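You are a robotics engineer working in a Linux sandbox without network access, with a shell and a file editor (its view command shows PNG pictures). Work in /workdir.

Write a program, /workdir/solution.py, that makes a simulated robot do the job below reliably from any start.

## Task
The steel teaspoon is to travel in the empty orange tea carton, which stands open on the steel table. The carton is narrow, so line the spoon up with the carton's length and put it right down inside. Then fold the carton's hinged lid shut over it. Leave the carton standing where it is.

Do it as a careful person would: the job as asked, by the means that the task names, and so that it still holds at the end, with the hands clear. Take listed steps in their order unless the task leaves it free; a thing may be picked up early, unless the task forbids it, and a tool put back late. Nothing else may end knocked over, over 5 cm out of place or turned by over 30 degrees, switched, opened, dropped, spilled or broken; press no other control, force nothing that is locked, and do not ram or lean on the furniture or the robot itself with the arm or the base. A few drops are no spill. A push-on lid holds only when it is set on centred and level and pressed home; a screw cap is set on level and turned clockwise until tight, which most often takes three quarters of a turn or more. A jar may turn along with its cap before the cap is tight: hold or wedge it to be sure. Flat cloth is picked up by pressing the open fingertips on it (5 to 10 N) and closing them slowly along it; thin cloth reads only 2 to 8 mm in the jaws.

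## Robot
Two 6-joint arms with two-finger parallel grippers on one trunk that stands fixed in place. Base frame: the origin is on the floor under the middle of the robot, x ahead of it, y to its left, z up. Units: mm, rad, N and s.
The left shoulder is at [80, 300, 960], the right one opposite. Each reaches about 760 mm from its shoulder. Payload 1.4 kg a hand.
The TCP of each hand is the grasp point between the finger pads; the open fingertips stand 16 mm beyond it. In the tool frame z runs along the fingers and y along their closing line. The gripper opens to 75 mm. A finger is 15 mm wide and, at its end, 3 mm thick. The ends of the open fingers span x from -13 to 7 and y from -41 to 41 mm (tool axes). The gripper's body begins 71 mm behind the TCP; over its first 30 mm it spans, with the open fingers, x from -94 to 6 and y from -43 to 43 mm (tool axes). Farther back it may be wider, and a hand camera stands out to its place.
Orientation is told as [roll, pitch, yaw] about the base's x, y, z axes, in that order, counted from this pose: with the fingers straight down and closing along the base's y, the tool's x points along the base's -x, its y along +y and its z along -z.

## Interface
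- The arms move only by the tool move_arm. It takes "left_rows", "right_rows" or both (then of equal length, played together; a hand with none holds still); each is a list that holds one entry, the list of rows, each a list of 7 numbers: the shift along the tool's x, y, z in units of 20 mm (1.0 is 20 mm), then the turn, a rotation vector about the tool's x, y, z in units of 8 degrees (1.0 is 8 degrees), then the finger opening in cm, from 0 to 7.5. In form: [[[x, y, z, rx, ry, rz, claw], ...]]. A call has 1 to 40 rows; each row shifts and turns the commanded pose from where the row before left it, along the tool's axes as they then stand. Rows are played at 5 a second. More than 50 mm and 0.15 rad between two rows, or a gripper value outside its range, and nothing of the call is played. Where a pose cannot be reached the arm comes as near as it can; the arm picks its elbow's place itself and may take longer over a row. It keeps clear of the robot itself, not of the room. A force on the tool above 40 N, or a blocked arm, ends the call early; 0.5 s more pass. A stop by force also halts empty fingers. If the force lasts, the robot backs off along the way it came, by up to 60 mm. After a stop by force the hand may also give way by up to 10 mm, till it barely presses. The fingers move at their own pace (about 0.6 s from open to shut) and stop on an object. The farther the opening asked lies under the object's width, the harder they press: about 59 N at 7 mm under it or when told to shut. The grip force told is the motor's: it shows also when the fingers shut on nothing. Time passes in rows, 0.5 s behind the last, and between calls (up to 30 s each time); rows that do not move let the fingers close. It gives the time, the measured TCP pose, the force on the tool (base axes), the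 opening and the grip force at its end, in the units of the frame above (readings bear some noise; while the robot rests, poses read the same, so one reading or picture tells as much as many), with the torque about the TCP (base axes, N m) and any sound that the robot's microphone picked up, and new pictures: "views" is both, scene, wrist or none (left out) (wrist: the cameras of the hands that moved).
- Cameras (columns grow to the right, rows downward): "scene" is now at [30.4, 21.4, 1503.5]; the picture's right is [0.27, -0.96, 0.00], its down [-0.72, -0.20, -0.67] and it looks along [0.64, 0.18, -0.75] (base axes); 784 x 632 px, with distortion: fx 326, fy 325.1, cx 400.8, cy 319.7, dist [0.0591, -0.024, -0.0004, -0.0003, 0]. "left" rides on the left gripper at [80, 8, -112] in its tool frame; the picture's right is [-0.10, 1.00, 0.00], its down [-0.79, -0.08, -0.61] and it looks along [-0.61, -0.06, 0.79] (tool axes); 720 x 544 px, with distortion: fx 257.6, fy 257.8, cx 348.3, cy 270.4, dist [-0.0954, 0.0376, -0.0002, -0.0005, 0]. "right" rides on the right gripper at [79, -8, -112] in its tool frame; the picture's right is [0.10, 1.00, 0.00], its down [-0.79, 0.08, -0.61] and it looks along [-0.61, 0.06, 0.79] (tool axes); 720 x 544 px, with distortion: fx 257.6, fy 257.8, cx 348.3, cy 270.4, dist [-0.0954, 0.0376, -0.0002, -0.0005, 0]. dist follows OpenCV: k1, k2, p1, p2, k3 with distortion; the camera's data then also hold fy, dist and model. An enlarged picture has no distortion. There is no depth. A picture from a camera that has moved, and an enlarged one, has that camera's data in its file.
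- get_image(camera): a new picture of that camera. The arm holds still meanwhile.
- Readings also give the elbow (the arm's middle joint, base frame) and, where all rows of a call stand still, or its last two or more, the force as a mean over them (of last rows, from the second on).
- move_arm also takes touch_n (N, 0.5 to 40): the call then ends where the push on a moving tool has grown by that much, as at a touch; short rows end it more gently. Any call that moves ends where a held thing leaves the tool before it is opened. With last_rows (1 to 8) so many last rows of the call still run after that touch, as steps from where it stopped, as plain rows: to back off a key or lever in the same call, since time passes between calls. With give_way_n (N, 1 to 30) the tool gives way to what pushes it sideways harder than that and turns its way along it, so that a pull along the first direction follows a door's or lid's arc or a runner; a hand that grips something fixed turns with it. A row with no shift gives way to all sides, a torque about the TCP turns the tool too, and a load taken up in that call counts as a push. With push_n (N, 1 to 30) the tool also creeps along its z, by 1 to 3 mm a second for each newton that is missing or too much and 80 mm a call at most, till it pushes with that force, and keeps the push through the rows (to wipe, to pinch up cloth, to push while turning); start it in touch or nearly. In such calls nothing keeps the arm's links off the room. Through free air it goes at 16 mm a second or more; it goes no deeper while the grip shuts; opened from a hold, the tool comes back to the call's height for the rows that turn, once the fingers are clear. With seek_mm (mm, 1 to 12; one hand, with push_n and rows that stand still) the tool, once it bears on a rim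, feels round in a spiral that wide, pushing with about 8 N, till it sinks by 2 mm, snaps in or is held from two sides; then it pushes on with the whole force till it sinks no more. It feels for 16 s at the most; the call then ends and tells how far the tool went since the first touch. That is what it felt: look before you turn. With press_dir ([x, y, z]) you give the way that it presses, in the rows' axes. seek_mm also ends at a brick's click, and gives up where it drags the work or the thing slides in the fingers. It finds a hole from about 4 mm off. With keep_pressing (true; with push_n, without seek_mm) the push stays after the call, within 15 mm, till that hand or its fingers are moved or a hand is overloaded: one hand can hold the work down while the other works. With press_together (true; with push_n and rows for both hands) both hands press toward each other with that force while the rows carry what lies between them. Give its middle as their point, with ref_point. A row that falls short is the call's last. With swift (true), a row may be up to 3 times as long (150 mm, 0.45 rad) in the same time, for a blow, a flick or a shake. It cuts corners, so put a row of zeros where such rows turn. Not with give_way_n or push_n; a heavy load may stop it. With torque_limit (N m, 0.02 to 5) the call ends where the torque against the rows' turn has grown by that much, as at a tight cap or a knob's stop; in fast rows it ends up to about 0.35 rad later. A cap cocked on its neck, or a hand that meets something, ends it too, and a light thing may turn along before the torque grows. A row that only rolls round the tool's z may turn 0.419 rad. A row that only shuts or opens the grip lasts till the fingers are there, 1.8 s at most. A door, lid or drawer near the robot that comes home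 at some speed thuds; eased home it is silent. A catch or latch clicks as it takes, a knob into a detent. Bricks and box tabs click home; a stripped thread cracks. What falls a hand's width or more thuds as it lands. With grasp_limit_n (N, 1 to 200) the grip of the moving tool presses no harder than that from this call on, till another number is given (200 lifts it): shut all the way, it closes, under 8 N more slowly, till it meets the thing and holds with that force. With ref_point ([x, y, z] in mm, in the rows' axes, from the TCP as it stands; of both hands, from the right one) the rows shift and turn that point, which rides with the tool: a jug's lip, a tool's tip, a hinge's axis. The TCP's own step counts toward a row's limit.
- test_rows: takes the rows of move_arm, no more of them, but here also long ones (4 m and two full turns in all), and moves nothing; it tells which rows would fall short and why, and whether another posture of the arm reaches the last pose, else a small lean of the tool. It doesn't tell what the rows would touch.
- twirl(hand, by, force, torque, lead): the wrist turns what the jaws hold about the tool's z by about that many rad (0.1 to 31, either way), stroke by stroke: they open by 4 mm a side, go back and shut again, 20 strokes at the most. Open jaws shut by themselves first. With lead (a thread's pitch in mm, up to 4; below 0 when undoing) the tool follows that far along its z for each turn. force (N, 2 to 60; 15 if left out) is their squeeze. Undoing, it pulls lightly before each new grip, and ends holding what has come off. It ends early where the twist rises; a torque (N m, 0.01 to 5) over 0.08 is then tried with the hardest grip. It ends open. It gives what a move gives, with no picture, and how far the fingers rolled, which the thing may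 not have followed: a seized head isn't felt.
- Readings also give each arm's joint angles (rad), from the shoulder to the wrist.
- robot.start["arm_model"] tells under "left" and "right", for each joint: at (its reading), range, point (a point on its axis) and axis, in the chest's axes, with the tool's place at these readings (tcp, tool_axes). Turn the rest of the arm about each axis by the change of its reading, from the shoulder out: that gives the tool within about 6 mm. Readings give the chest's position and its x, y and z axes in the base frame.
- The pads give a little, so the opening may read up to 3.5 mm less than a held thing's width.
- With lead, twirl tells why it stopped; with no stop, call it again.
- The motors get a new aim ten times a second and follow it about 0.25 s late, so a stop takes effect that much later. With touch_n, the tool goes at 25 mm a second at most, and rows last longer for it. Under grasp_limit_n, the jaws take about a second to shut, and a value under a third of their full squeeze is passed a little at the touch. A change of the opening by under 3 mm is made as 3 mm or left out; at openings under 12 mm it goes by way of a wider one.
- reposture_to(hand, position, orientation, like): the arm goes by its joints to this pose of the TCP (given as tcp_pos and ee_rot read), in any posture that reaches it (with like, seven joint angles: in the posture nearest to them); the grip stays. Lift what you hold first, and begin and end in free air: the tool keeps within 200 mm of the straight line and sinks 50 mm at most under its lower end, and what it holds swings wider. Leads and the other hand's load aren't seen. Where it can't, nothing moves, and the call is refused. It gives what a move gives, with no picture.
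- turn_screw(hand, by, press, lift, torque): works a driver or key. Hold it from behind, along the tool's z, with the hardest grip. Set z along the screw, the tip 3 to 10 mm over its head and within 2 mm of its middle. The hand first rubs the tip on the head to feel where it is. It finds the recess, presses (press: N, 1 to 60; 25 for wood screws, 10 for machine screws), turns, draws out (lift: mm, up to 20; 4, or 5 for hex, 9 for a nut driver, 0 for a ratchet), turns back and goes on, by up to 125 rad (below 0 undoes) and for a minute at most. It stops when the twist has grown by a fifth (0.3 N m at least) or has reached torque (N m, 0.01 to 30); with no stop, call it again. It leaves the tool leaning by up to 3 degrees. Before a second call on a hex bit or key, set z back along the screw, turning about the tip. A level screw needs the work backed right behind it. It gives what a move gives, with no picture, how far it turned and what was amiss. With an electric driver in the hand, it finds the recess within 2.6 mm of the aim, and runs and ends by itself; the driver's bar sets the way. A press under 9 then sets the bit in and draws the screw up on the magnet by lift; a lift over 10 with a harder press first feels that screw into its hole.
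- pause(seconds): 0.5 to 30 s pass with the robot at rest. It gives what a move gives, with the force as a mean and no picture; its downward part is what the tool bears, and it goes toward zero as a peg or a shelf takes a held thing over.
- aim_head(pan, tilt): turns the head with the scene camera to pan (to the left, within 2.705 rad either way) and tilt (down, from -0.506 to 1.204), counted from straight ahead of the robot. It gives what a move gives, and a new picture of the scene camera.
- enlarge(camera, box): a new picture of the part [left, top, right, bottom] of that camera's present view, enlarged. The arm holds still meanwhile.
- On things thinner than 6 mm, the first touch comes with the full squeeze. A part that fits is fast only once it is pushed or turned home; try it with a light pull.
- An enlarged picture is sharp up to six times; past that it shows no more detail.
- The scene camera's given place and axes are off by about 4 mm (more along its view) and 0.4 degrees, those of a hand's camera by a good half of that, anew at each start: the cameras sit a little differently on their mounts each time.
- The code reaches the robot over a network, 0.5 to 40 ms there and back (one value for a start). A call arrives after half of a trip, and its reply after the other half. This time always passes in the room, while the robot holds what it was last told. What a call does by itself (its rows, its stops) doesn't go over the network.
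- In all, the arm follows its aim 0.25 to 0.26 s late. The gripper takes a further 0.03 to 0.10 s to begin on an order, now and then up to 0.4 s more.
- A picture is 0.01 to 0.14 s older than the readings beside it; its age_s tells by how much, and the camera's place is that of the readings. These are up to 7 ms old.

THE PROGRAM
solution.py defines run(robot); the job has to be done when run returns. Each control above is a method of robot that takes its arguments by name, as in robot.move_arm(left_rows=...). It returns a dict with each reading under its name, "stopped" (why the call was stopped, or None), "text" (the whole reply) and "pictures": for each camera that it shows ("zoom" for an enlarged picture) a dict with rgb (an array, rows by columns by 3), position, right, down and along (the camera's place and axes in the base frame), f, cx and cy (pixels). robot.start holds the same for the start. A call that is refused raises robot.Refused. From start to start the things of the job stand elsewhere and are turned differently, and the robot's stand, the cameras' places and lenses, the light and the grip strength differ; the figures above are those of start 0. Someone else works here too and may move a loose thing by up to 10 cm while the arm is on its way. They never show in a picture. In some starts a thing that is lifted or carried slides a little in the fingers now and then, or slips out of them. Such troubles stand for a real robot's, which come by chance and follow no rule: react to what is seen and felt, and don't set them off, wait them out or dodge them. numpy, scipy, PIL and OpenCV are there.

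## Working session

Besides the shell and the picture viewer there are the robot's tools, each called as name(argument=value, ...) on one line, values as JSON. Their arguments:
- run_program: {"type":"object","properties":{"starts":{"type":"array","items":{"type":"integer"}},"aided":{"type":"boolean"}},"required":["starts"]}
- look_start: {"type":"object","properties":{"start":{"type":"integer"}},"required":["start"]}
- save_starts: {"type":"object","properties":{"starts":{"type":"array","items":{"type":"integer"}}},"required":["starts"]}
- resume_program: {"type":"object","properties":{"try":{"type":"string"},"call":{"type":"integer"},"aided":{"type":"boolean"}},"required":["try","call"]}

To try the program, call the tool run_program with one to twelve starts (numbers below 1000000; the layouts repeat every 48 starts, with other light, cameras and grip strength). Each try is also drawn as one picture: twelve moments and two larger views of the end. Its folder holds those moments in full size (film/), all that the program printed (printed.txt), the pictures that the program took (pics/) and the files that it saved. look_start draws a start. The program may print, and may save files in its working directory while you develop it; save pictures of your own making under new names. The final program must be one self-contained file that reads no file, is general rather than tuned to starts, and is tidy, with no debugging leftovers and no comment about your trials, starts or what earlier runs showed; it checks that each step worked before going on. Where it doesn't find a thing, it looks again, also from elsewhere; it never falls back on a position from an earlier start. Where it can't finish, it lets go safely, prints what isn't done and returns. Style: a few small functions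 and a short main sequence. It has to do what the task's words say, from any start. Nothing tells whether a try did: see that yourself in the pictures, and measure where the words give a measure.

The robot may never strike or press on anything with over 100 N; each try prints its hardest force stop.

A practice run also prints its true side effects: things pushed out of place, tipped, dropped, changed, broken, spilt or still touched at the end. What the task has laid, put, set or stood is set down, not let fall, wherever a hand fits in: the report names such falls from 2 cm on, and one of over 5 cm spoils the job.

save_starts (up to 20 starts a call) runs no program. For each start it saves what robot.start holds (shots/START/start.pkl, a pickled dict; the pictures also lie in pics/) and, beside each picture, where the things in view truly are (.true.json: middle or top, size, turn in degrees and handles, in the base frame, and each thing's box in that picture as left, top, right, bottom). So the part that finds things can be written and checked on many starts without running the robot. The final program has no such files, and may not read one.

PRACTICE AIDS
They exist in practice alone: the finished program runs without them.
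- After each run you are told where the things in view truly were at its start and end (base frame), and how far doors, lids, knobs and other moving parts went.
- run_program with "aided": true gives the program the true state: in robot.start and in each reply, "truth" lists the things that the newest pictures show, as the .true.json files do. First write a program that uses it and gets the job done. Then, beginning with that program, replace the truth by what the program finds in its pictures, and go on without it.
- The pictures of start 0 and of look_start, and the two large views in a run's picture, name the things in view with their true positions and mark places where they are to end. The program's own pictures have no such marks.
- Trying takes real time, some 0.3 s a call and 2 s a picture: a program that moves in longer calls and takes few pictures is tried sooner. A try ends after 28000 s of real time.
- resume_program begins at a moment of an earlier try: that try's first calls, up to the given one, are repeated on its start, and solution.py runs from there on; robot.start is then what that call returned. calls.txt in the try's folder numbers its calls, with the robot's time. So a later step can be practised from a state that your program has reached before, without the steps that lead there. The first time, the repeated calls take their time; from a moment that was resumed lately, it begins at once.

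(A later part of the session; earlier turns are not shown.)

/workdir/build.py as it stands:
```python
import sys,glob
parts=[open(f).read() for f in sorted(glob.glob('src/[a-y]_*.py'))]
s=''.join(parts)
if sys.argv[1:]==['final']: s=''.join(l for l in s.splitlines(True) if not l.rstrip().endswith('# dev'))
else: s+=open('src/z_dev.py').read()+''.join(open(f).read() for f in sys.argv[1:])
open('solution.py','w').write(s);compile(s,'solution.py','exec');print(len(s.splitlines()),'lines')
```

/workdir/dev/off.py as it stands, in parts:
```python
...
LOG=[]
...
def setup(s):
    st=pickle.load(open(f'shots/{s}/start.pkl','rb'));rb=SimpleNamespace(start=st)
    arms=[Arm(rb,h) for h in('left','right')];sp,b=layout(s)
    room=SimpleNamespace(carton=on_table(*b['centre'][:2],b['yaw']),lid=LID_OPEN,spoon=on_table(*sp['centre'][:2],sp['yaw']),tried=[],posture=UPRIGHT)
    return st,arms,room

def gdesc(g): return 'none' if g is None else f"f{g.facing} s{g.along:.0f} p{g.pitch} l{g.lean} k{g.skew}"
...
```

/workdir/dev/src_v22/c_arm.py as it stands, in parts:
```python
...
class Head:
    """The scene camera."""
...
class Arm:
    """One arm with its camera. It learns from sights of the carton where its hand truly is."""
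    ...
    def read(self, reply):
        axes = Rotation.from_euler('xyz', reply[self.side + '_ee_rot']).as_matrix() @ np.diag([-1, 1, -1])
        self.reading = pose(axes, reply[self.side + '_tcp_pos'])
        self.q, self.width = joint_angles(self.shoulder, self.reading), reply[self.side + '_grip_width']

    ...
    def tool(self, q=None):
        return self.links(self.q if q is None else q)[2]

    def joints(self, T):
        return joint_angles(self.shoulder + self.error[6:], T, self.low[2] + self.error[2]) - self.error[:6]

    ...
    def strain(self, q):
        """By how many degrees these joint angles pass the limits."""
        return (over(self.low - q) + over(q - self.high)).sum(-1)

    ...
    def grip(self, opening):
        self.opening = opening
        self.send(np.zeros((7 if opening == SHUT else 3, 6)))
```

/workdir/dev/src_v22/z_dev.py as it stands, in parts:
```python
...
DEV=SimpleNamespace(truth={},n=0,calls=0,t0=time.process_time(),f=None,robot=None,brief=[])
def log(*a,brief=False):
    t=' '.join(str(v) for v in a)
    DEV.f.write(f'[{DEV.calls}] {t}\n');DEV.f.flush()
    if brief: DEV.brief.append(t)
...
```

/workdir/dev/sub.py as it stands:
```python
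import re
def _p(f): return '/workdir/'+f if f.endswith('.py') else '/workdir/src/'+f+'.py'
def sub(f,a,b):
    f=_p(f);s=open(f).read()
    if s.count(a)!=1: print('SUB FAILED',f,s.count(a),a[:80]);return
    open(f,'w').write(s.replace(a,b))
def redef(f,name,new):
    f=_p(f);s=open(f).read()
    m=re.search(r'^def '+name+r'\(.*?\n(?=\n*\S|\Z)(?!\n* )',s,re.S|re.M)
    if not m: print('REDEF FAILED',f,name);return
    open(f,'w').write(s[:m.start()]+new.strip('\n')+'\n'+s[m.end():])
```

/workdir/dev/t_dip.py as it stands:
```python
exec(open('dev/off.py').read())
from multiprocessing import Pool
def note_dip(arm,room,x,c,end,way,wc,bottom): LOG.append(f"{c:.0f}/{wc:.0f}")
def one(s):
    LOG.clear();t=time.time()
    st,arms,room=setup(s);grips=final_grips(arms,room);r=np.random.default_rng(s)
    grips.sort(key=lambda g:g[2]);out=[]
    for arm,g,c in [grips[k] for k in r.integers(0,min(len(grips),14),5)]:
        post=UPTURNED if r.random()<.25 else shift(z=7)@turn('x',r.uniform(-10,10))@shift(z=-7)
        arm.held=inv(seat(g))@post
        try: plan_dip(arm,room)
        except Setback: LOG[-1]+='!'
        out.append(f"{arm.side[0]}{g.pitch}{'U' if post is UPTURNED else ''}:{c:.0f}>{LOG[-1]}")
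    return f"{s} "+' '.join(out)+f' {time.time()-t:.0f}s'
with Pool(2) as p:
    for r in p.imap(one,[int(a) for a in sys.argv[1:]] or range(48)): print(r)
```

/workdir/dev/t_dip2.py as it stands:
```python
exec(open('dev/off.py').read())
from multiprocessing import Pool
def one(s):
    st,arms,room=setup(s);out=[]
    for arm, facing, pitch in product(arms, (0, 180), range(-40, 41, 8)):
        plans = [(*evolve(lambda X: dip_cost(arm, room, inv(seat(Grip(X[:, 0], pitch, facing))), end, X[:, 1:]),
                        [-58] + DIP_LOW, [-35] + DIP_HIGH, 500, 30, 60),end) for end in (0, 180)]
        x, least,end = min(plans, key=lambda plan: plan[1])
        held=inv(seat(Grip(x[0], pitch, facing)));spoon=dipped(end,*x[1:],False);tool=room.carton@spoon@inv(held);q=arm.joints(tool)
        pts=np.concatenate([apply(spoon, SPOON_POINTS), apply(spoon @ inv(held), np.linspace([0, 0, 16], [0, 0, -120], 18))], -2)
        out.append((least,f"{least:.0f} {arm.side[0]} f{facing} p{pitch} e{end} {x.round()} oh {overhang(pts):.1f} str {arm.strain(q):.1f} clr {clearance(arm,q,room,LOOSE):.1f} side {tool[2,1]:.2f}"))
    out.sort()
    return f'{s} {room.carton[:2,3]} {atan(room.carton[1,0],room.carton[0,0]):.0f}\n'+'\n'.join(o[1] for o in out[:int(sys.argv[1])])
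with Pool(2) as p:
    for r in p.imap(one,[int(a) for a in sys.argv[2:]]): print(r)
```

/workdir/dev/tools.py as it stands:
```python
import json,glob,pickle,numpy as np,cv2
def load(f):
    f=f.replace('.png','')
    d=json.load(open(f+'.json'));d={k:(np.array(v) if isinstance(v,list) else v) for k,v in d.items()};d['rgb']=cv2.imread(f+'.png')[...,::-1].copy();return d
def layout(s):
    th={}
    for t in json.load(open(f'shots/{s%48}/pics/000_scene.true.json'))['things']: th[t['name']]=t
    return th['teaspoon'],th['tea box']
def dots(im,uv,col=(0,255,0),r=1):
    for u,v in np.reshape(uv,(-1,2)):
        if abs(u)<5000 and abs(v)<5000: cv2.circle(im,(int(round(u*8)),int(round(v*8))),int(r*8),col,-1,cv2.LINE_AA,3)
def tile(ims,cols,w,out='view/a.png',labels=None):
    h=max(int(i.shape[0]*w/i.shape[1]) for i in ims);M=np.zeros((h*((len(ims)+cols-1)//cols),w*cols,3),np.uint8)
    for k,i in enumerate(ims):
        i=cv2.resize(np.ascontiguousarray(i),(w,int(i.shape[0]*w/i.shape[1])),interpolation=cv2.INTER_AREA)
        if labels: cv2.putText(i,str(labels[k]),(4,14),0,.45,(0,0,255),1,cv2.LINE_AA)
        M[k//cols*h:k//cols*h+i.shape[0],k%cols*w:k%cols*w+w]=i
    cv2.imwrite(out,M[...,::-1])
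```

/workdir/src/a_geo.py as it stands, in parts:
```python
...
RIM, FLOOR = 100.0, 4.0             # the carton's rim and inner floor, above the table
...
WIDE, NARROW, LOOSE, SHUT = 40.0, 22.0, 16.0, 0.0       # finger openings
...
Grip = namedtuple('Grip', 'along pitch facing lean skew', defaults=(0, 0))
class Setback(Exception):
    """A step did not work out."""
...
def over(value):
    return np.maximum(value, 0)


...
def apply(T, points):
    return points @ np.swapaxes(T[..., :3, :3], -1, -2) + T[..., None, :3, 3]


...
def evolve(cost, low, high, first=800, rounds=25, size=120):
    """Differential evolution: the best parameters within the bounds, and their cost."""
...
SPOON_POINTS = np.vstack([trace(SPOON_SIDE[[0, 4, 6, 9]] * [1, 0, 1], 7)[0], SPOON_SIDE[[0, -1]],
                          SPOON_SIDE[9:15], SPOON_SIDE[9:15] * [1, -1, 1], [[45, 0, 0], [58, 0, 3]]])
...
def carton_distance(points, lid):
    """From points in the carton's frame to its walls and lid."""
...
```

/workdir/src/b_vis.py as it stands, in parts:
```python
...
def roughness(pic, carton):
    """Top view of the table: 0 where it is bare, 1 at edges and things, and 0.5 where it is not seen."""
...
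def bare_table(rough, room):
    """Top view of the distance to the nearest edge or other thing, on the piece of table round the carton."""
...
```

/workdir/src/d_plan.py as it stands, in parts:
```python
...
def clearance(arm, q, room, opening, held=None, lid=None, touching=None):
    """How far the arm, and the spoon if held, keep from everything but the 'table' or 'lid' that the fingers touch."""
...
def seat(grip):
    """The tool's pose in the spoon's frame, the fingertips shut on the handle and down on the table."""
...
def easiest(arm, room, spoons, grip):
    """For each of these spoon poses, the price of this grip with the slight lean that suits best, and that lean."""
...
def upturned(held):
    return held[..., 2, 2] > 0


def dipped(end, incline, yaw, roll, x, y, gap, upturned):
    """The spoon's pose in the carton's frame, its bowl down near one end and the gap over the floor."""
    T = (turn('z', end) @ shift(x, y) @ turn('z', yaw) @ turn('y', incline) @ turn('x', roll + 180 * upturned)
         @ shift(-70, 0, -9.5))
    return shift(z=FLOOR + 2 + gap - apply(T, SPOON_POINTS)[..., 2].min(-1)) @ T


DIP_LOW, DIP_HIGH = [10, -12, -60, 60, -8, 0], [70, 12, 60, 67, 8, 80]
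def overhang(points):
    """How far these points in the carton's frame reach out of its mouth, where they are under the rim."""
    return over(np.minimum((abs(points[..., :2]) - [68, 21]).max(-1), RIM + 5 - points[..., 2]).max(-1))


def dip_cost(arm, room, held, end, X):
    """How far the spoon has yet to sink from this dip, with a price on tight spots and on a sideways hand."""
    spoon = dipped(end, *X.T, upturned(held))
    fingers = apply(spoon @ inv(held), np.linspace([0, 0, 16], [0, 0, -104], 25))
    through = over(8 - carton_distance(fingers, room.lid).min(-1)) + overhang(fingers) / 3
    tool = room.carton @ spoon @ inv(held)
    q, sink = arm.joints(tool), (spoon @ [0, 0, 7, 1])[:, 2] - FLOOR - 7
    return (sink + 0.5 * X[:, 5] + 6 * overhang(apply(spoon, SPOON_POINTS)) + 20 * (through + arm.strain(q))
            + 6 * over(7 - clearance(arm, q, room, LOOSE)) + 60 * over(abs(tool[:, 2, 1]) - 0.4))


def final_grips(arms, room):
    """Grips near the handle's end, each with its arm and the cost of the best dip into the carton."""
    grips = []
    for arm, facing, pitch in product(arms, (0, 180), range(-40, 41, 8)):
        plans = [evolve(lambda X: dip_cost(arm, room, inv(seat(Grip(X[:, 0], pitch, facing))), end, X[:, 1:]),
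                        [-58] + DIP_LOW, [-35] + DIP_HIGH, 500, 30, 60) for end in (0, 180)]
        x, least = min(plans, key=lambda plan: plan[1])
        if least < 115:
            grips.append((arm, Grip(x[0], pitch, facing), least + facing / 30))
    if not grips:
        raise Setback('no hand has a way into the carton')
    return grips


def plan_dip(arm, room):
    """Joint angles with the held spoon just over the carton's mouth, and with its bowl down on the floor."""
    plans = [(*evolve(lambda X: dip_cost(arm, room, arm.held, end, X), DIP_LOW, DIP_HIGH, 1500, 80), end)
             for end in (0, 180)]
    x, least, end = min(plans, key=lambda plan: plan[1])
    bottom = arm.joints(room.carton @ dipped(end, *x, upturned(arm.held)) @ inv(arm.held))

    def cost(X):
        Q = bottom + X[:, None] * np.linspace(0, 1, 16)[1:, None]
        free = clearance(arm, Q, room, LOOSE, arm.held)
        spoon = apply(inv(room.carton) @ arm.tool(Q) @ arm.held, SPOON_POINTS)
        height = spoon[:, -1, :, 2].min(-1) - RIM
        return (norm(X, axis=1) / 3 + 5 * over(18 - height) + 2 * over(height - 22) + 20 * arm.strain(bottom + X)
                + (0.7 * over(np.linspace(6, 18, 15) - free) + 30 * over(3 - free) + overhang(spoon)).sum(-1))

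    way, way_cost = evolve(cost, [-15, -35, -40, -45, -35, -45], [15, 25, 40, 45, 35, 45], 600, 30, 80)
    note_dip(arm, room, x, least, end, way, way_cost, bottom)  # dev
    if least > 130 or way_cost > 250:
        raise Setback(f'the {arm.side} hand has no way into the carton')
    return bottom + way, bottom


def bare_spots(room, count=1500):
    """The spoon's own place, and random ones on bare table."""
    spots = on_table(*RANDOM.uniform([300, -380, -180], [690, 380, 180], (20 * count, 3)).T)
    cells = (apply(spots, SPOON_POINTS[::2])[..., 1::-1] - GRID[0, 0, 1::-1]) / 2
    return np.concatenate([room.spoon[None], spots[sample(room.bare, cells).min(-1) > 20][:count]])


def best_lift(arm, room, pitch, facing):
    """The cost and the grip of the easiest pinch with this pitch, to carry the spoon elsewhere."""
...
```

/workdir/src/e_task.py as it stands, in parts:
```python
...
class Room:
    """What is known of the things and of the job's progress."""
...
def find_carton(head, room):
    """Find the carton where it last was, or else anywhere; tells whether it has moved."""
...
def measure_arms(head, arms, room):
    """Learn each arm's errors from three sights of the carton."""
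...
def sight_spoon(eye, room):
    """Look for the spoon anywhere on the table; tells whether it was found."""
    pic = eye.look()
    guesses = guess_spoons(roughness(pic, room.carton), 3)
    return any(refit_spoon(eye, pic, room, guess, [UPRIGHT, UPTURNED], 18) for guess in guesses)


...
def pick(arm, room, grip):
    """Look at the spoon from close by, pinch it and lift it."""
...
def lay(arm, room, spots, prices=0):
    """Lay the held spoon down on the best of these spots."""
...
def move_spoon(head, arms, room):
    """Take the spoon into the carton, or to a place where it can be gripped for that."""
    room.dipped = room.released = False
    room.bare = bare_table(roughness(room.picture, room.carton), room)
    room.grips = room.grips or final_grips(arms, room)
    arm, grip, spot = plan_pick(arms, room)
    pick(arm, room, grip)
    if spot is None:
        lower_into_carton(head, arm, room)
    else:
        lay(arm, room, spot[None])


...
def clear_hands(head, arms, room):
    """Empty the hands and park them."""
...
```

```bash
cd /workdir && python - <<'E'
exec(open('dev/sub.py').read())
sub('d_plan',"if least < 115:","if least < 160:")
sub('d_plan',"if least > 130 or way_cost > 250:","if least > 190 or way_cost > 250:")
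E
python dev/t_dip2.py 10 42 4 17 21;  python dev/t_dip.py 42 0 4 8 10 17 21 25 34 3 24
```

```text
42 [709.  45.] 86
131 l f0 p-8 e0 [-58.  70.   2. -56.  61.  -0.  47.] oh 0.0 str 0.0 clr 7.1 side 0.28
131 l f0 p8 e0 [-58.  70.  12. -29.  60.   5.  48.] oh 0.0 str 0.0 clr 7.0 side 0.17
132 l f0 p0 e0 [-58.  70.  12. -46.  60.   3.  48.] oh 0.0 str 0.0 clr 7.0 side 0.25
134 r f0 p8 e180 [-58.  70.   4.  41.  65.  -0.  49.] oh 0.0 str 0.0 clr 7.5 side -0.22
137 r f0 p0 e180 [-58.  70.  11.  59.  63.   5.  51.] oh 0.0 str 0.0 clr 7.0 side -0.29
139 l f0 p16 e0 [-58.  70.   9. -24.  60.   6.  53.] oh 0.0 str 0.0 clr 7.0 side 0.14
139 r f0 p16 e180 [-58.  68. -12.  29.  64.  -0.  53.] oh 0.0 str 0.0 clr 7.0 side -0.18
143 r f0 p24 e180 [-58.  70. -12.  15.  60.  -8.  55.] oh 0.0 str 0.0 clr 7.0 side -0.09
145 l f0 p24 e0 [-58.  70.  12. -17.  63.   6.  57.] oh 0.0 str 0.0 clr 7.0 side 0.10
152 r f0 p32 e180 [-57.  70. -12.  11.  66.  -8.  61.] oh 0.0 str 0.0 clr 7.2 side -0.06
4 [625.  86.] 136
45 l f0 p8 e0 [-57.  48.  -4.   3.  61.  -8.   0.] oh 0.0 str 0.0 clr 7.2 side -0.04
49 l f0 p0 e0 [-44.  52.   3.  13.  67.   6.   0.] oh 0.0 str 0.0 clr 7.6 side -0.14
50 l f0 p16 e0 [-57.  54.  -3.  27.  67.   3.   0.] oh 0.0 str 0.0 clr 7.2 side -0.27
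52 l f0 p24 e0 [-58.  57.  -3.   8.  67.  -7.   0.] oh 0.0 str 0.0 clr 7.6 side -0.07
53 l f0 p-8 e0 [-38.  57.   2.  10.  61.   0.   0.] oh 0.0 str 0.0 clr 7.8 side -0.09
56 l f0 p32 e0 [-58.  58.  12.  16.  60.  -4.   2.] oh 0.0 str 0.0 clr 7.0 side -0.15
56 l f0 p-16 e0 [-36.  63.  -7.   3.  66.  -8.   0.] oh 0.0 str 0.0 clr 8.9 side -0.02
59 l f0 p-24 e0 [-58.  69.  12.  -3.  62.   1.   0.] oh 0.0 str 0.0 clr 8.0 side 0.02
69 l f0 p40 e0 [-58.  51.   4.  19.  67.  -6.  14.] oh 0.0 str 0.0 clr 7.4 side -0.21
98 l f0 p-32 e0 [-38.  70. -11. -19.  67.  -8.   0.] oh 0.0 str 0.0 clr 0.7 side 0.11
17 [761.  46.] 151
54 l f0 p24 e0 [-50.  59. -12.   2.  64.  -7.   0.] oh 0.0 str 0.0 clr 7.0 side -0.02
56 l f0 p16 e0 [-47.  63.   4.  13.  66.  -2.   0.] oh 0.0 str 0.0 clr 7.4 side -0.10
58 l f0 p8 e0 [-41.  66.  10.  12.  67.   1.   0.] oh 0.0 str 0.0 clr 7.1 side -0.09
58 l f0 p32 e0 [-58.  61. -11.   4.  62.  -8.   2.] oh 0.0 str 0.0 clr 7.0 side -0.04
60 l f0 p0 e0 [-36.  70.   1.  -3.  67.  -6.   0.] oh 0.1 str 0.0 clr 7.0 side 0.02
70 l f0 p40 e0 [-58.  52.   3.  14.  67.  -4.  14.] oh 0.0 str 0.0 clr 7.0 side -0.15
160 r f0 p16 e0 [-56.  70. -12. -60.  60.   7.  66.] oh 0.0 str 0.0 clr 10.3 side 0.30
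166 r f0 p32 e0 [-58.  70. -11. -50.  64.   7.  71.] oh 0.0 str 0.0 clr 7.1 side 0.26
183 r f0 p40 e0 [-57.  69.  -6. -51.  65.   8.  80.] oh 0.0 str 0.2 clr 7.0 side 0.28
207 r f0 p8 e0 [-42.  69. -11. -60.  64.   7.  52.] oh 0.0 str 3.5 clr 13.5 side 0.30
21 [725.   6.] 139
54 l f0 p24 e0 [-56.  60.   8.  22.  66.   4.   0.] oh 0.0 str 0.0 clr 7.7 side -0.19
55 l f0 p16 e0 [-49.  60.  12.  19.  67.   8.   0.] oh 0.0 str 0.0 clr 7.2 side -0.16
57 l f0 p8 e0 [-35.  64. -12.  -4.  67.  -8.   0.] oh 0.0 str 0.0 clr 7.6 side 0.03
57 l f0 p32 e0 [-58.  60. -11.   8.  65.  -6.   2.] oh 0.0 str 0.0 clr 7.0 side -0.07
60 l f0 p0 e0 [-40.  70.  11.   7.  62.  -2.   0.] oh 0.0 str 0.0 clr 7.1 side -0.04
67 l f0 p40 e0 [-58.  50.   1.  12.  66.  -6.  13.] oh 0.0 str 0.0 clr 7.0 side -0.13
127 l f0 p-40 e180 [-58.  24. -10.  60.  67.  -8.  51.] oh 0.0 str 0.0 clr 7.0 side -0.79
136 r f0 p8 e0 [-58.  70.  12. -39.  61.   8.  51.] oh 0.0 str 0.0 clr 7.0 side 0.21
139 r f0 p0 e0 [-58.  70.  -7. -57.  63.   3.  52.] oh 0.0 str 0.0 clr 7.0 side 0.29
139 l f0 p-32 e180 [-58.  20. -12.  59.  61.  -8.  61.] oh 0.0 str 0.0 clr 7.3 side -0.80
42 l-8:131>130/2 r24:143>140/2 r16:139>137/12 r0:137>136/3 r0:137>137/2 10s
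0 l-40U:105>116/2 r0:97>71/14 l8:90>95/48 r32:70>60/16 r40:74>83/256! 10s
4 l-32U:118>116/2 r8:133>135/2 r-8:128>127/3 l-24:59>59/9 r8:133>131/2 10s
8 l-8:80>80/4 r32:65>55/12 r0:59>58/4 l-24:91>90/11 r8:55>56/4 10s
10 r-32U:73>137/5 l24:88>86/778! r-8:51>52/19 r24:48>48/8 l-24:80>79/6 10s
17 l0:75>60/12 r16:151>152/5 l24:54>54/10 l16U:56>58/4 l8:60>59/15 10s
21 l8U:58>60/5 r16:147>144/3 l0:60>59/7 r8:136>136/10 l40U:77>64/3 10s
25 l40:70>69/28 l24U:49>49/3 r16:125>126/3 l0U:49>53/8 l8U:54>52/6 10s
34 r16:42>44/8 r16:42>42/5 r8:42>45/5 l-16:112>105/3 r8:42>42/7 10s
3 l40:79>80/165 r8:53>53/9 r0U:55>59/5 r24:56>51/3 r0:55>56/9 10s
24 l-24:50>49/7 l16:47>46/4 l-40U:63>60/146 l-24:50>49/7 l-40:63>57/240 10s
```

```bash
cd /workdir && python - <<'E'
exec(open('dev/sub.py').read())
sub('d_plan','''    q, sink = arm.joints(tool), (spoon @ [0, 0, 7, 1])[:, 2] - FLOOR - 7
''','''    q, sink = arm.joints(tool), (spoon @ [0, 0, 7, 1])[:, 2] - FLOOR - 7
    tight = over(7 - clearance(arm, q, room, LOOSE))
''')
sub('d_plan',"+ 6 * over(7 - clearance(arm, q, room, LOOSE)) + 60","+ 3 * tight * (1 + tight) + 60")
E
cat > dev/t_dip4.py <<'E'
exec(open('dev/off.py').read())
def note_dip(arm,room,x,c,end,way,wc,bottom):
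    Q=bottom+way*np.linspace(0,1,7)[:,None];sp=apply(inv(room.carton)@arm.tool(Q)@arm.held,SPOON_POINTS)
    print(f"{c:.0f}/{wc:.0f}",end,x.round(),'q',bottom.round(),'way',way.round(),'clr',clearance(arm,Q,room,LOOSE,arm.held).round(),'oh',overhang(sp).round(),'h',(sp[-1,:,2].min()-RIM).round(),'str',arm.strain(Q[-1]).round())
for s,side,p in((24,0,-40),(24,0,-40),(3,0,40),(0,1,40),(0,1,32),(11,0,-16),(12,1,-40)):
    st,arms,room=setup(s);arm=arms[side];arm.held=inv(seat(Grip(-58,p,0)))
    try: plan_dip(arm,room)
    except Setback: pass
E
python dev/t_dip4.py
```

```text
59/6 0 [ 69. -12. -13.  61.  -3.   0.] q [-29.  43.  34.  75.   7.  23.] way [  2. -10.  -7.  -0.   1.  -8.] clr [ 6. 11. 11. 12. 13. 17. 21.] oh [0. 0. 0. 0. 0. 0. 0.] h 20.0 str 0.0
59/11 0 [ 68. -12. -15.  60.  -8.   0.] q [-29.  44.  32.  75.   6.  21.] way [ -6. -11.  -4.  -3. -17. -19.] clr [ 6.  8.  9. 11. 13. 17. 20.] oh [0. 0. 0. 0. 0. 0. 0.] h 22.0 str 0.0
108/24 180 [ 41. -12.  -5.  60.   4.  40.] q [-32.  55.  44.  10. -64. -15.] way [-1. -7. -1. -2. -1.  8.] clr [ 5.  6.  8. 10. 11. 14. 16.] oh [1. 0. 0. 0. 0. 0. 0.] h 22.0 str 0.0
79/22 180 [ 44. -12. -13.  67.  -0.  25.] q [ 15.  65.  33.   4. -66.  -2.] way [ -0. -11.   8. -19.  -1.  14.] clr [ 6.  8. 10. 10. 12. 14. 15.] oh [0. 0. 0. 0. 0. 0. 0.] h 21.0 str 0.0
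69/29 180 [66. -8. -5. 67.  4.  7.] q [ 11.  57.  64. -52. -68.  21.] way [ -0.  -5.  -1. -19.  10.  22.] clr [ 6.  6.  7.  9. 14. 16. 16.] oh [0. 0. 0. 0. 0. 0. 0.] h 24.0 str 0.0
55/10 0 [60.  9.  1. 67. -1.  0.] q [-11.  50.  27.  76.  37.  49.] way [  0. -16.   6.  -7.   3.  -6.] clr [ 6.  9.  9. 11. 14. 16. 18.] oh [0. 0. 0. 0. 0. 0. 0.] h 22.0 str 0.0
59/6 180 [ 68. -12. -16.  67.  -3.   0.] q [32. 46. 27. 78. -6.  1.] way [ -0. -14.   0.  -6.   1.   1.] clr [ 6. 12. 12. 12. 13. 19. 24.] oh [0. 0. 0. 0. 0. 0. 0.] h 21.0 str 0.0
```

```bash
cd /workdir && python - <<'E'
exec(open('dev/sub.py').read())
sub('d_plan',"sink + 0.5 * X[:, 5] +","sink + X[:, 5] +")
sub('d_plan',"if least < 160:","if least < 220:")
redef('d_plan','plan_dip','''
def plan_exit(arm, room, bottom):
    """The cost and the end of the best straight way, in joint angles, that lifts the held spoon out of the carton."""
    def cost(X):
        Q = bottom + X[:, None] * np.linspace(0, 1, 16)[1:, None]
        free = clearance(arm, Q, room, LOOSE, arm.held)
        spoon = apply(inv(room.carton) @ arm.tool(Q) @ arm.held, SPOON_POINTS)
        height = spoon[:, -1, :, 2].min(-1) - RIM
        return (norm(X, axis=1) / 3 + 5 * over(18 - height) + 2 * over(height - 22) + 20 * arm.strain(bottom + X)
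                + (0.7 * over(np.linspace(6, 18, 15) - free) + 30 * over(3 - free) + overhang(spoon)).sum(-1))

    way, least = evolve(cost, [-15, -35, -40, -45, -35, -45], [15, 25, 40, 45, 35, 45], 600, 30, 80)
    return least, bottom + way


def plan_dip(arm, room):
    """Joint angles with the held spoon just over the carton's mouth, and with its bowl down on the floor."""
    plans = []
    for end in (0, 180) * 3:
        x, dip = evolve(lambda X: dip_cost(arm, room, arm.held, end, X), DIP_LOW, DIP_HIGH, 1500, 60)
        if dip < min([plan[0] for plan in plans] + [260]):
            bottom = arm.joints(room.carton @ dipped(end, *x, upturned(arm.held)) @ inv(arm.held))
            way, mouth = plan_exit(arm, room, bottom)
            if way < 120:
                plans.append((dip + way, mouth, bottom))
                if dip + way <= min(plan[0] for plan in plans): note = (arm, room, x, dip, end, mouth - bottom, way, bottom)  # dev
    if not plans:
        raise Setback(f'the {arm.side} hand has no way into the carton')
    note_dip(*note)  # dev
    return min(plans, key=lambda plan: plan[0])[1:]
''')
sub('e_task','''    if spot is None:
        lower_into_carton''','''    if spot is None:
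        room.grips = [(hand, other, cost + 8 * (other.pitch == grip.pitch)) for hand, other, cost in room.grips]
        lower_into_carton''')
sub('dev/t_dip.py',"except Setback: LOG[-1]+='!'","except Setback: LOG.append('!')")
E
python build.py; python dev/t_dip.py 42 0 4 8 10 17 21 25 34 3 24 11 12 1
```

```text
1347 lines
42 l-8:155>159/2 r32:194>191/3 l32:188>190/5 r0:168>162/3 r0:168>165/2 17s
0 l-24U:132>134/3 r-8:116>89/3 r0:109>98/3 r32:80>72/10 r40:90>79/12 18s
4 l-32U:141>126/3 r0:160>152/2 r8:157>156/6 l-24:65>59/7 r0:160>151/3 18s
8 l8:108>91/6 r32:62>54/5 r0:58>58/4 l-16:116>91/5 r8:57>58/3 19s
10 l-40U:88>64/5 l-8:112>105/6 r8:50>45/5 r16:50>41/7 l-24:91>89/4 21s
17 r16:188>183/3 r24:193>189/2 l16:55>56/4 l24U:56>57/5 l40:83>74/11 18s
21 l0U:59>64/5 r24:185>179/2 l40:81>80/8 r16:172>170/5 r8U:163>163/4 18s
25 l-24:63>60/5 l0U:50>53/5 r8:149>141/3 l16U:46>47/8 l32U:53>54/3 19s
34 r8:47>43/6 r8:47>43/8 r0:49>47/5 r-16:124>116/4 r0:49>47/6 18s
3 l-16:105>93/7 r24:51>51/3 r8U:52>57/4 r32:54>54/3 r8:52>53/4 18s
24 l24:51>48/5 l-16:46>46/6 l-24U:65>60/4 l24:51>47/4 l-24:65>58/4 18s
11 l24U:56>55/10 l24U:56>49/9 l16:70>45/8 l-32U:60>60/5 l-40:64>58/10 18s
12 l8U:53>56/11 r8:47>37/5 l-32:60>59/5 l-32:60>59/5 r0U:37>40/10 20s
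1 r40:86>81/9 l16:87>60/10 l-16:103>98/3 l-40U:114>96/3 r24:56>55/8 19s
```

run_program(starts=[42,38,25,46,45,4], aided=true)

```text
start 42: the program ran to its end; ended at 531 s after 353 calls; force stops 0; side effects: none; picture: runs/024_start42/film.png
truly, at the start (base frame, mm): teaspoon middle [479.0, -99.0, 911.0], turned -73.0 degrees; tea box middle [709.0, 45.0, 954.0], turned 86.0 degrees; tea box lid middle [672.0, 48.0, 1036.0], turned to 105.0 degrees (shut 0.0, open 105.0); can opener head middle [295.0, 593.0, 917.0], slid to -0.0 (shut 0.0, open 100.0); red jar lid middle [598.0, 428.0, 907.0], turned -90.0 degrees
truly, at the end (base frame, mm): tea box middle [710.0, 47.0, 954.0], turned 86.0 degrees; tea box lid middle [713.0, 47.0, 1005.0], turned to -0.0 degrees (shut 0.0, open 105.0); can opener crank middle [203.0, 593.0, 1017.0], turned to 0.0 degrees (shut 0.0, open 360.0); can opener head middle [295.0, 593.0, 917.0], slid to -0.0 (shut 0.0, open 100.0); red jar lid middle [598.0, 428.0, 907.0], turned -90.0 degrees
truly, parts that move: tea box lid turns from 0 (shut) to 105 (open) degrees: 105 at the start, -0 to 105 on the way, -0 at the end; can opener head slides from 0 (shut) to 100 (open) mm: -0 at the start, -0 to -0 on the way, -0 at the end; can opener crank turns from 0 (shut) to 360 (open) degrees: 0 at the start, 0 to 0 on the way, 0 at the end; silver drive wheel turns from 0 (shut) to 360 (open) degrees: 0 at the start, 0 to 0 on the way, 0 at the end
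PICK 168 r f0 s-58 p8 l4 k0 | ! the spoon is not held by its edges | PICK 168 r f0 s-58 p0 l10 k0 | ! the spoon was not caught | PICK 174 r f0 s-57 p24 l1 k0 | ! the spoon slipped | PICK 174 r f0 s-56 p16 l10 k0 | ! the spoon was not caught | STAGE 181 l f180 s1 p-40 l0 k0 | PICK 159 l f0 s-58 p0 l-3 k0 | ! the spoon was not caught | PICK 159 l f0 s-58 p0 l-18 k0 | ! the spoon slipped | STAGE 177 r f180 s1 p-24 l0 k0 | PICK 154 l f0 s-58 p0 l-12 k0 | DIP 151/3 | DIP 161/3 | in [3.0, -3.0, 11.0] 18 | FOLD l 0 | DONE lid 0.0 | cpu 86 calls 353

start 38: the program ran to its end; ended at 430 s after 287 calls; force stops 0; side effects: none; picture: runs/024_start38/film.png
truly, at the start (base frame, mm): teaspoon middle [580.0, -2.0, 911.0], turned -16.0 degrees; tea box middle [477.0, 327.0, 954.0], turned 132.0 degrees; tea box lid middle [449.0, 303.0, 1036.0], turned to 105.0 degrees (shut 0.0, open 105.0); red jar lid middle [548.0, 599.0, 907.0], turned -90.0 degrees; can opener head middle [245.0, 693.0, 917.0], slid to -0.0 (shut 0.0, open 100.0)
truly, at the end (base frame, mm): tea box middle [474.0, 331.0, 954.0], turned 132.0 degrees; tea box lid middle [476.0, 333.0, 1005.0], turned to -0.0 degrees (shut 0.0, open 105.0)
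truly, parts that move: tea box lid turns from 0 (shut) to 105 (open) degrees: 105 at the start, -0 to 105 on the way, -0 at the end; can opener head slides from 0 (shut) to 100 (open) mm: -0 at the start, -0 to -0 on the way, -0 at the end; silver drive wheel turns from 0 (shut) to 360 (open) degrees: 0 at the start, 0 to 0 on the way, 0 at the end
PICK 54 l f180 s-47 p-32 l-2 k0 | ! the spoon slipped | PICK 58 l f180 s-57 p-40 l13 k0 | ! the spoon was not caught | PICK 63 l f180 s-57 p-40 l-9 k0 | DIP 57/10 | ! the spoon slipped | PICK 49 l f180 s-56 p-24 l2 k0 | DIP 44/12 | ! the spoon slipped | PICK 58 l f180 s-58 p-16 l2 k0 | DIP 51/13 | ! the spoon slipped | PICK 54 l f180 s-47 p-32 l-12 k0 | ! the spoon was not caught | STAGE 61 l f180 s1 p-24 l0 k0 | ! the spoon slipped | PICK 54 l f180 s-47 p-32 l12 k0 | DIP 47/21 | in [-3.0, 1.0, 11.0] 5 | FOLD l 0 | DONE lid 0.0 | cpu 86 calls 287

start 25: the program ran to its end; ended at 227 s after 151 calls; force stops 0; side effects: none; picture: runs/024_start25/film.png
truly, at the start (base frame, mm): teaspoon middle [458.0, -65.0, 911.0], turned -17.0 degrees; tea box middle [650.0, 70.0, 954.0], turned 150.0 degrees; tea box lid middle [631.0, 38.0, 1036.0], turned to 105.0 degrees (shut 0.0, open 105.0); red jar lid middle [566.0, 400.0, 907.0], turned -90.0 degrees; can opener head middle [345.0, 643.0, 917.0], slid to -0.0 (shut 0.0, open 100.0)
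truly, at the end (base frame, mm): teaspoon middle [651.0, 65.0, 915.0], turned 136.0 degrees; tea box middle [650.0, 70.0, 954.0], turned 150.0 degrees; tea box lid middle [651.0, 73.0, 1005.0], turned to -0.0 degrees (shut 0.0, open 105.0); red jar lid middle [566.0, 400.0, 907.0], turned -90.0 degrees; can opener crank middle [253.0, 643.0, 1017.0], turned to 0.0 degrees (shut 0.0, open 360.0); can opener head middle [345.0, 643.0, 917.0], slid to -0.0 (shut 0.0, open 100.0)
truly, parts that move: tea box lid turns from 0 (shut) to 105 (open) degrees: 105 at the start, -0 to 105 on the way, -0 at the end; can opener head slides from 0 (shut) to 100 (open) mm: -0 at the start, -0 to -0 on the way, -0 at the end; can opener crank turns from 0 (shut) to 360 (open) degrees: 0 at the start, 0 to 0 on the way, 0 at the end
STAGE 73 r f180 s1 p-24 l0 k0 | PICK 54 l f0 s-57 p24 l-3 k0 | DIP 45/4 | in [-3.0, 4.0, 11.0] 13 | FOLD r 0 | DONE lid 0.0 | cpu 34 calls 151

start 46: the program ran to its end; ended at 184 s after 122 calls; force stops 0; side effects: none; picture: runs/024_start46/film.png
truly, at the start (base frame, mm): teaspoon middle [506.0, 20.0, 911.0], turned -62.0 degrees; tea box middle [651.0, 207.0, 954.0], turned -112.0 degrees; tea box lid middle [685.0, 193.0, 1036.0], turned to 105.0 degrees (shut 0.0, open 105.0); dish brush middle [465.0, -540.0, 733.0], turned -87.0 degrees; red jar lid middle [548.0, 612.0, 907.0], turned -90.0 degrees; can opener head middle [245.0, 693.0, 917.0], slid to -0.0 (shut 0.0, open 100.0)
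truly, at the end (base frame, mm): teaspoon middle [654.0, 204.0, 915.0], turned 68.0 degrees; tea box middle [648.0, 209.0, 954.0], turned -115.0 degrees; tea box lid middle [645.0, 209.0, 1005.0], turned to -0.0 degrees (shut 0.0, open 105.0)
truly, parts that move: tea box lid turns from 0 (shut) to 105 (open) degrees: 105 at the start, -0 to 105 on the way, -0 at the end; can opener head slides from 0 (shut) to 100 (open) mm: -0 at the start, -0 to -0 on the way, -0 at the end
PICK 54 l f180 s-58 p-40 l-3 k0 | DIP 50/5 | in [2.0, 7.0, 11.0] 13 | FOLD r 23 | DONE lid 1.5 | cpu 28 calls 122

start 45: the program ran to its end; ended at 202 s after 134 calls; force stops 0; side effects: none; picture: runs/024_start45/film.png
truly, at the start (base frame, mm): teaspoon middle [514.0, -61.0, 911.0], turned -108.0 degrees; tea box middle [610.0, 122.0, 954.0], turned -94.0 degrees; tea box lid middle [647.0, 119.0, 1036.0], turned to 105.0 degrees (shut 0.0, open 105.0); red jar lid middle [581.0, 450.0, 907.0], turned -90.0 degrees; can opener head middle [395.0, 693.0, 917.0], slid to -0.0 (shut 0.0, open 100.0); can opener crank middle [303.0, 693.0, 1017.0], turned to 0.0 degrees (shut 0.0, open 360.0)
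truly, at the end (base frame, mm): teaspoon middle [617.0, 126.0, 915.0], turned -107.0 degrees; tea box middle [610.0, 123.0, 954.0], turned -94.0 degrees; tea box lid middle [607.0, 123.0, 1005.0], turned to -0.0 degrees (shut 0.0, open 105.0); red jar lid middle [581.0, 450.0, 907.0], turned -90.0 degrees; can opener crank middle [303.0, 693.0, 1017.0], turned to 0.0 degrees (shut 0.0, open 360.0)
truly, parts that move: tea box lid turns from 0 (shut) to 105 (open) degrees: 105 at the start, -0 to 105 on the way, -0 at the end; can opener head slides from 0 (shut) to 100 (open) mm: -0 at the start, -0 to -0 on the way, -0 at the end; can opener crank turns from 0 (shut) to 360 (open) degrees: 0 at the start, 0 to 0 on the way, 0 at the end
PICK 57 r f0 s-57 p32 l-3 k0 | ! the spoon is not where it was | PICK 55 r f0 s-57 p32 l2 k0 | DIP 53/4 | in [-3.0, 7.0, 11.0] 0 | FOLD r 18 | DONE lid 0.0 | cpu 33 calls 134

start 4: the program ran to its end; ended at 224 s after 149 calls; force stops 0; side effects: none; picture: runs/024_start4/film.png
truly, at the start (base frame, mm): teaspoon middle [456.0, 93.0, 911.0], turned 12.0 degrees; tea box middle [625.0, 86.0, 954.0], turned 136.0 degrees; tea box lid middle [599.0, 60.0, 1036.0], turned to 105.0 degrees (shut 0.0, open 105.0); red jar lid middle [548.0, 525.0, 907.0], turned -90.0 degrees; can opener head middle [245.0, 693.0, 917.0], slid to -0.0 (shut 0.0, open 100.0); can opener crank middle [153.0, 693.0, 1017.0], turned to 0.0 degrees (shut 0.0, open 360.0)
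truly, at the end (base frame, mm): teaspoon middle [635.0, 92.0, 915.0], turned 140.0 degrees; tea box middle [625.0, 86.0, 954.0], turned 136.0 degrees; tea box lid middle [627.0, 88.0, 1005.0], turned to -0.0 degrees (shut 0.0, open 105.0); red jar lid middle [548.0, 525.0, 907.0], turned -90.0 degrees
truly, parts that move: tea box lid turns from 0 (shut) to 105 (open) degrees: 105 at the start, -0 to 105 on the way, -0 at the end; can opener head slides from 0 (shut) to 100 (open) mm: -0 at the start, -0 to -0 on the way, -0 at the end; can opener crank turns from 0 (shut) to 360 (open) degrees: 0 at the start, 0 to 0 on the way, 0 at the end
STAGE 68 l f180 s1 p-16 l0 k0 | PICK 60 l f0 s-54 p-8 l-5 k0 | DIP 55/6 | in [-3.0, -11.0, 11.0] 13 | FOLD r 0 | DONE lid 1.5 | cpu 34 calls 149
```

```bash
cd /workdir && python dev/stat_pinch.py 23 | grep -E ' s-[3-5]' | sort -k1,1 -s | cut -c1-100; grep -E "hold|touch|width|STOP|ease|DIP|  *in " runs/024_start42/log.txt | cut -c1-150 | head -40
```

```text
023_start11 P r f0 s-58 p24 k0 lean 0 roll -0 (0)  w 8.0 (-2.8, -2.3)
023_start11 S r f180 s-56 p-48 k0 lean -2 roll -3 (0)  w 8.0 (-4.8, 2.0)
023_start11 P r f0 s-58 p40 k0 lean 7 roll 0 (176) UP w 8.4 (-3.4, -0.8)
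023_start11 P l f0 s-58 p8 k0 lean -4 roll 3 (5)  w 8.0 (-2.6, -1.2)
023_start17 P l f0 s-58 p32 k0 lean 4 roll 4 (5)  w 8.0 (-2.4, 4.2)
023_start33 P r f0 s-58 p16 k0 lean 3 roll 3 (5)  w 8.3 (-2.0, -1.4)
023_start33 P r f0 s-58 p24 k0 lean -10 roll -12 (13)  w 8.3 (0.9, -3.1)
023_start33 P l f0 s-48 p-8 k0 lean -1 roll 7 (13) UP w 8.0 (-5.1, 2.9)
023_start33 P r f0 s-49 p8 k0 lean 24 roll 12 (18)  w 0.0 (-4.6, -0.8)
023_start39 S r f180 s-56 p-48 k-30 lean 13 roll 16 (18)  w 0.0 (-2.0, 1.1)
023_start39 S r f180 s-56 p-48 k-15 lean 19 roll 15 (18)  w 0.0 (-0.3, 0.1)
023_start39 S r f180 s-56 p-48 k0 lean -8 roll -2 (0)  w 0.0 (-2.5, -0.1)
023_start39 P r f0 s-58 p8 k0 lean 7 roll -1 (5)  w 8.1 (-1.3, -0.9)
023_start39 P r f0 s-58 p24 k0 lean 5 roll -3 (176) UP w 8.6 (-0.2, -1.3)
023_start41 P l f180 s-58 p-32 k0 lean 2 roll 3 (5)  w 0.0 (-1.9, -3.7)
023_start41 P l f180 s-48 p-40 k0 lean 12 roll 15 (18)  w 7.4 (2.0, -4.2)
023_start47 P r f0 s-51 p8 k0 lean -10 roll -13 (13)  w 8.0 (0.4, -2.0)
024_start25 P l f0 s-57 p24 k0 lean 1 roll 1 (5)  w 8.1 (-2.3, 4.0)
024_start38 P l f180 s-47 p-32 k0 lean -3 roll -3 (0)  w -1 (11.4, -2.9)
024_start38 P l f180 s-56 p-24 k0 lean 2 roll 2 (5)  w 8.0 (11.4, -3.6)
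024_start38 P l f180 s-58 p-16 k0 lean 2 roll 2 (5)  w 8.4 (4.9, -3.2)
024_start38 P l f180 s-47 p-32 k0 lean 12 roll 15 (18)  w 8.0 (6.1, -4.7)
024_start38 P l f180 s-47 p-32 k0 lean -13 roll -16 (13)  w 0.4 (5.6, -5.5)
024_start38 P l f180 s-57 p-40 k0 lean 12 roll 15 (18)  w 0.0 (13.0, -4.0)
024_start38 P l f180 s-57 p-40 k0 lean -9 roll -2 (0)  w 8.0 (13.1, -3.2)
024_start4 P l f0 s-54 p-8 k0 lean -1 roll -10 (13)  w 8.2 (2.8, 0.7)
024_start42 P r f0 s-57 p24 k0 lean 3 roll 3 (5)  w -1 (-2.6, -4.2)
024_start42 P r f0 s-56 p16 k0 lean 12 roll 14 (18)  w 0.0 (-2.0, -4.3)
024_start42 P l f0 s-58 p0 k0 lean -10 roll -13 (13)  w 8.2 (2.5, 0.3)
024_start42 P r f0 s-58 p0 k0 lean 11 roll 14 (18)  w 0.0 (1.0, -3.4)
024_start42 P l f0 s-58 p0 k0 lean -15 roll -10 (13)  w -1 (3.4, 0.6)
024_start42 P r f0 s-58 p8 k0 lean 6 roll -1 (0)  w 1.9 (-1.3, -3.4)
024_start42 P l f0 s-58 p0 k0 lean -3 roll 6 (5)  w 0.2 (3.9, 0.2)
024_start45 P r f0 s-57 p32 k0 lean 3 roll 4 (5)  w 8.0 (0.6, -2.2)
024_start46 P l f180 s-58 p-40 k0 lean 0 roll -0 (0)  w 8.0 (0.7, -1.9)
[59] ease 25 lean 6
[67] touch [0.3, -1.1, -1.1] tool axes [1.0, 0.6, 0.9, -0.2, 0.1, -0.1]
[69] width 1.9
[78] touch [-0.3, -0.4, -0.5] tool axes [0.6, 0.3, 0.4, -0.1, 0.0, -0.0]
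[90] ease 20 lean 11
[99] touch [1.7, -0.6, -0.7, -0.8] tool axes [-1.0, -0.3, 0.9, -0.2, 0.4, -0.2]
[103] touch [-0.6, -0.6, -0.8] tool axes [-0.7, 0.6, 0.6, -0.3, 0.5, -0.1]
[105] width 0.0
[115] ease 20 lean 3
[123] touch [-0.0, -1.1, -1.2] tool axes [0.0, -1.0, 1.4, -0.1, 0.2, 0.1]
[125]    mv r 9 [442.0, -65.0, 957.0] miss [1.3, 1.6, -30.8] 4.2 F [2.0, -0.0, -3.0] w 0.0 stopped in row 6 (right hand): the held thing left the tool
[125] STOP stopped in row 6 (right hand): the held thing left the tool; the commanded pose is now the measured one
[135] ease 20 lean 12
[143] touch [-1.4, -1.5, -1.7] tool axes [0.7, 1.0, 1.4, -0.3, 0.3, -0.0]
[147] touch [-1.7, -1.8, -2.0] tool axes [-0.8, 0.7, 2.2, -0.3, 0.2, -0.0]
[149] width 0.0
[159] ease 20 lean 0
[167] touch [1.1, 1.0, 0.8] tool axes [-0.2, -0.3, -0.8, 0.2, 0.1, -0.2]
[169] width 5.0
[176] touch [1.4, 1.3, 0.7] tool axes [-1.2, -0.2, 0.1, -0.1, -0.4, 0.0]
[188] ease 25 lean -3
[196] touch [0.5, 0.3, 0.1] tool axes [0.4, -0.2, -0.1, 0.0, 0.0, 0.0]
[198] width 0.2
[208] ease 25 lean -15
[216] touch [1.3, 1.1, 1.0] tool axes [-0.8, 1.3, -0.7, 0.1, -0.1, 0.1]
[220] touch [1.3, 0.9, 0.9] tool axes [-0.9, 0.4, -0.8, 0.2, 0.2, 0.2]
[221]    mv l 7 [407.0, -101.0, 924.0] miss [2.9, -4.4, 7.5] 1.4 F [1.0, 1.0, -0.0] w 0.0 stopped in row 2 (left hand): the held thing left the tool; 
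[221] STOP stopped in row 2 (left hand): the held thing left the tool; the commanded pose is now the measured one
[232] ease 20 lean 0
[240] touch [-1.0, -1.0, -1.1] tool axes [0.2, 0.6, 1.2, -0.1, 0.3, 0.1]
[242] width 4.8
[249] touch [0.7, 0.0, -0.3] tool axes [-0.8, 0.6, 0.7, -0.1, -0.2, -0.0]
[261] ease 20 lean -10
[269] touch [-0.1, -0.2, -0.3] tool axes [0.7, 0.0, 0.4, 0.4, -0.1, 0.0]
[273] touch [-0.4, -0.4, -0.6] tool axes [0.3, 0.2, 0.6, 0.4, -0.0, -0.1]
[275] width 8.2
[278] hold o48 q0.80 w 8.2 [1.0, -1.0, 0.2, -1.3, 0.2, -0.7] nominal err [2.2, 2.5, 1.0] yaw 0.3 tilt est 19 true 18 | fit err [3.8, 1.7, 1.6] yaw -0.
[278] DIP 151/3
[282] hold o49 q0.78 w 8.2 [-0.8, 0.4, 0.2, -10.8, 10.5, 0.9] nominal err [-0.9, 4.5, -1.5] yaw 8.6 tilt est 85 true 87 | fit err [6.8, -2.8, -1.9] ya
[282] DIP 161/3
```

```bash
cd /workdir && cat > dev/x4.py <<'E'


def real_run(robot):
    global squared
    head, arms, room = Head(robot), [Arm(robot, 'left'), Arm(robot, 'right')], Room()
    DEV.room = room;rng=np.random.default_rng(int(robot.start['right_tcp_pos'][0]*10+robot.start['left_tcp_pos'][1]*10));old=squared;n=0
    for _ in range(60):
        try:
            clear_hands(head, arms, room)
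            if not room.measured:
                find_carton(head, room);measure_arms(head, arms, room)
            if not sight_spoon(head, room):
                find_carton(head, room);continue
            room.tried=[]
            room.bare = bare_table(roughness(room.picture, room.carton), room)
            along=int(rng.choice([-57,-42,-33]));match=bool(rng.random()<0.35)
            squared=old if match else (lambda grip,room: grip)
            opts=[(easiest(arm,room,room.spoon[None],squared(Grip(along,p,f),room))[0][0]+rng.uniform(0,4),arm,Grip(along,p,f)) for arm in arms for p in range(-32,33,8) for f in (0,180)]
            c,arm,grip=min(opts,key=lambda o:o[0])
            if c>12:
                c,arm,grip=min([(*best_lift(arm,room,p,f)[:1],arm,best_lift(arm,room,p,f)[1]) for arm in arms for p in (-32,0,32) for f in (0,180)],key=lambda o:o[0])
            log(f'PICK 0 {arm.side[0]} {gdesc(grip)}')
            pick(arm, room, grip)
            n+=1
            spots=bare_spots(room,400)
            lay(arm,room,spots,norm(spots[:,:2,3]-[500,-60],axis=1)/15+3*over(70-carton_distance(apply(inv(room.carton) @ spots, SPOON_POINTS), room.lid).min(-1)))
        except Setback as e:
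            log('!',e);n+=1
        if n>=26: break
E
python build.py dev/x4.py
```

```text
1376 lines
```

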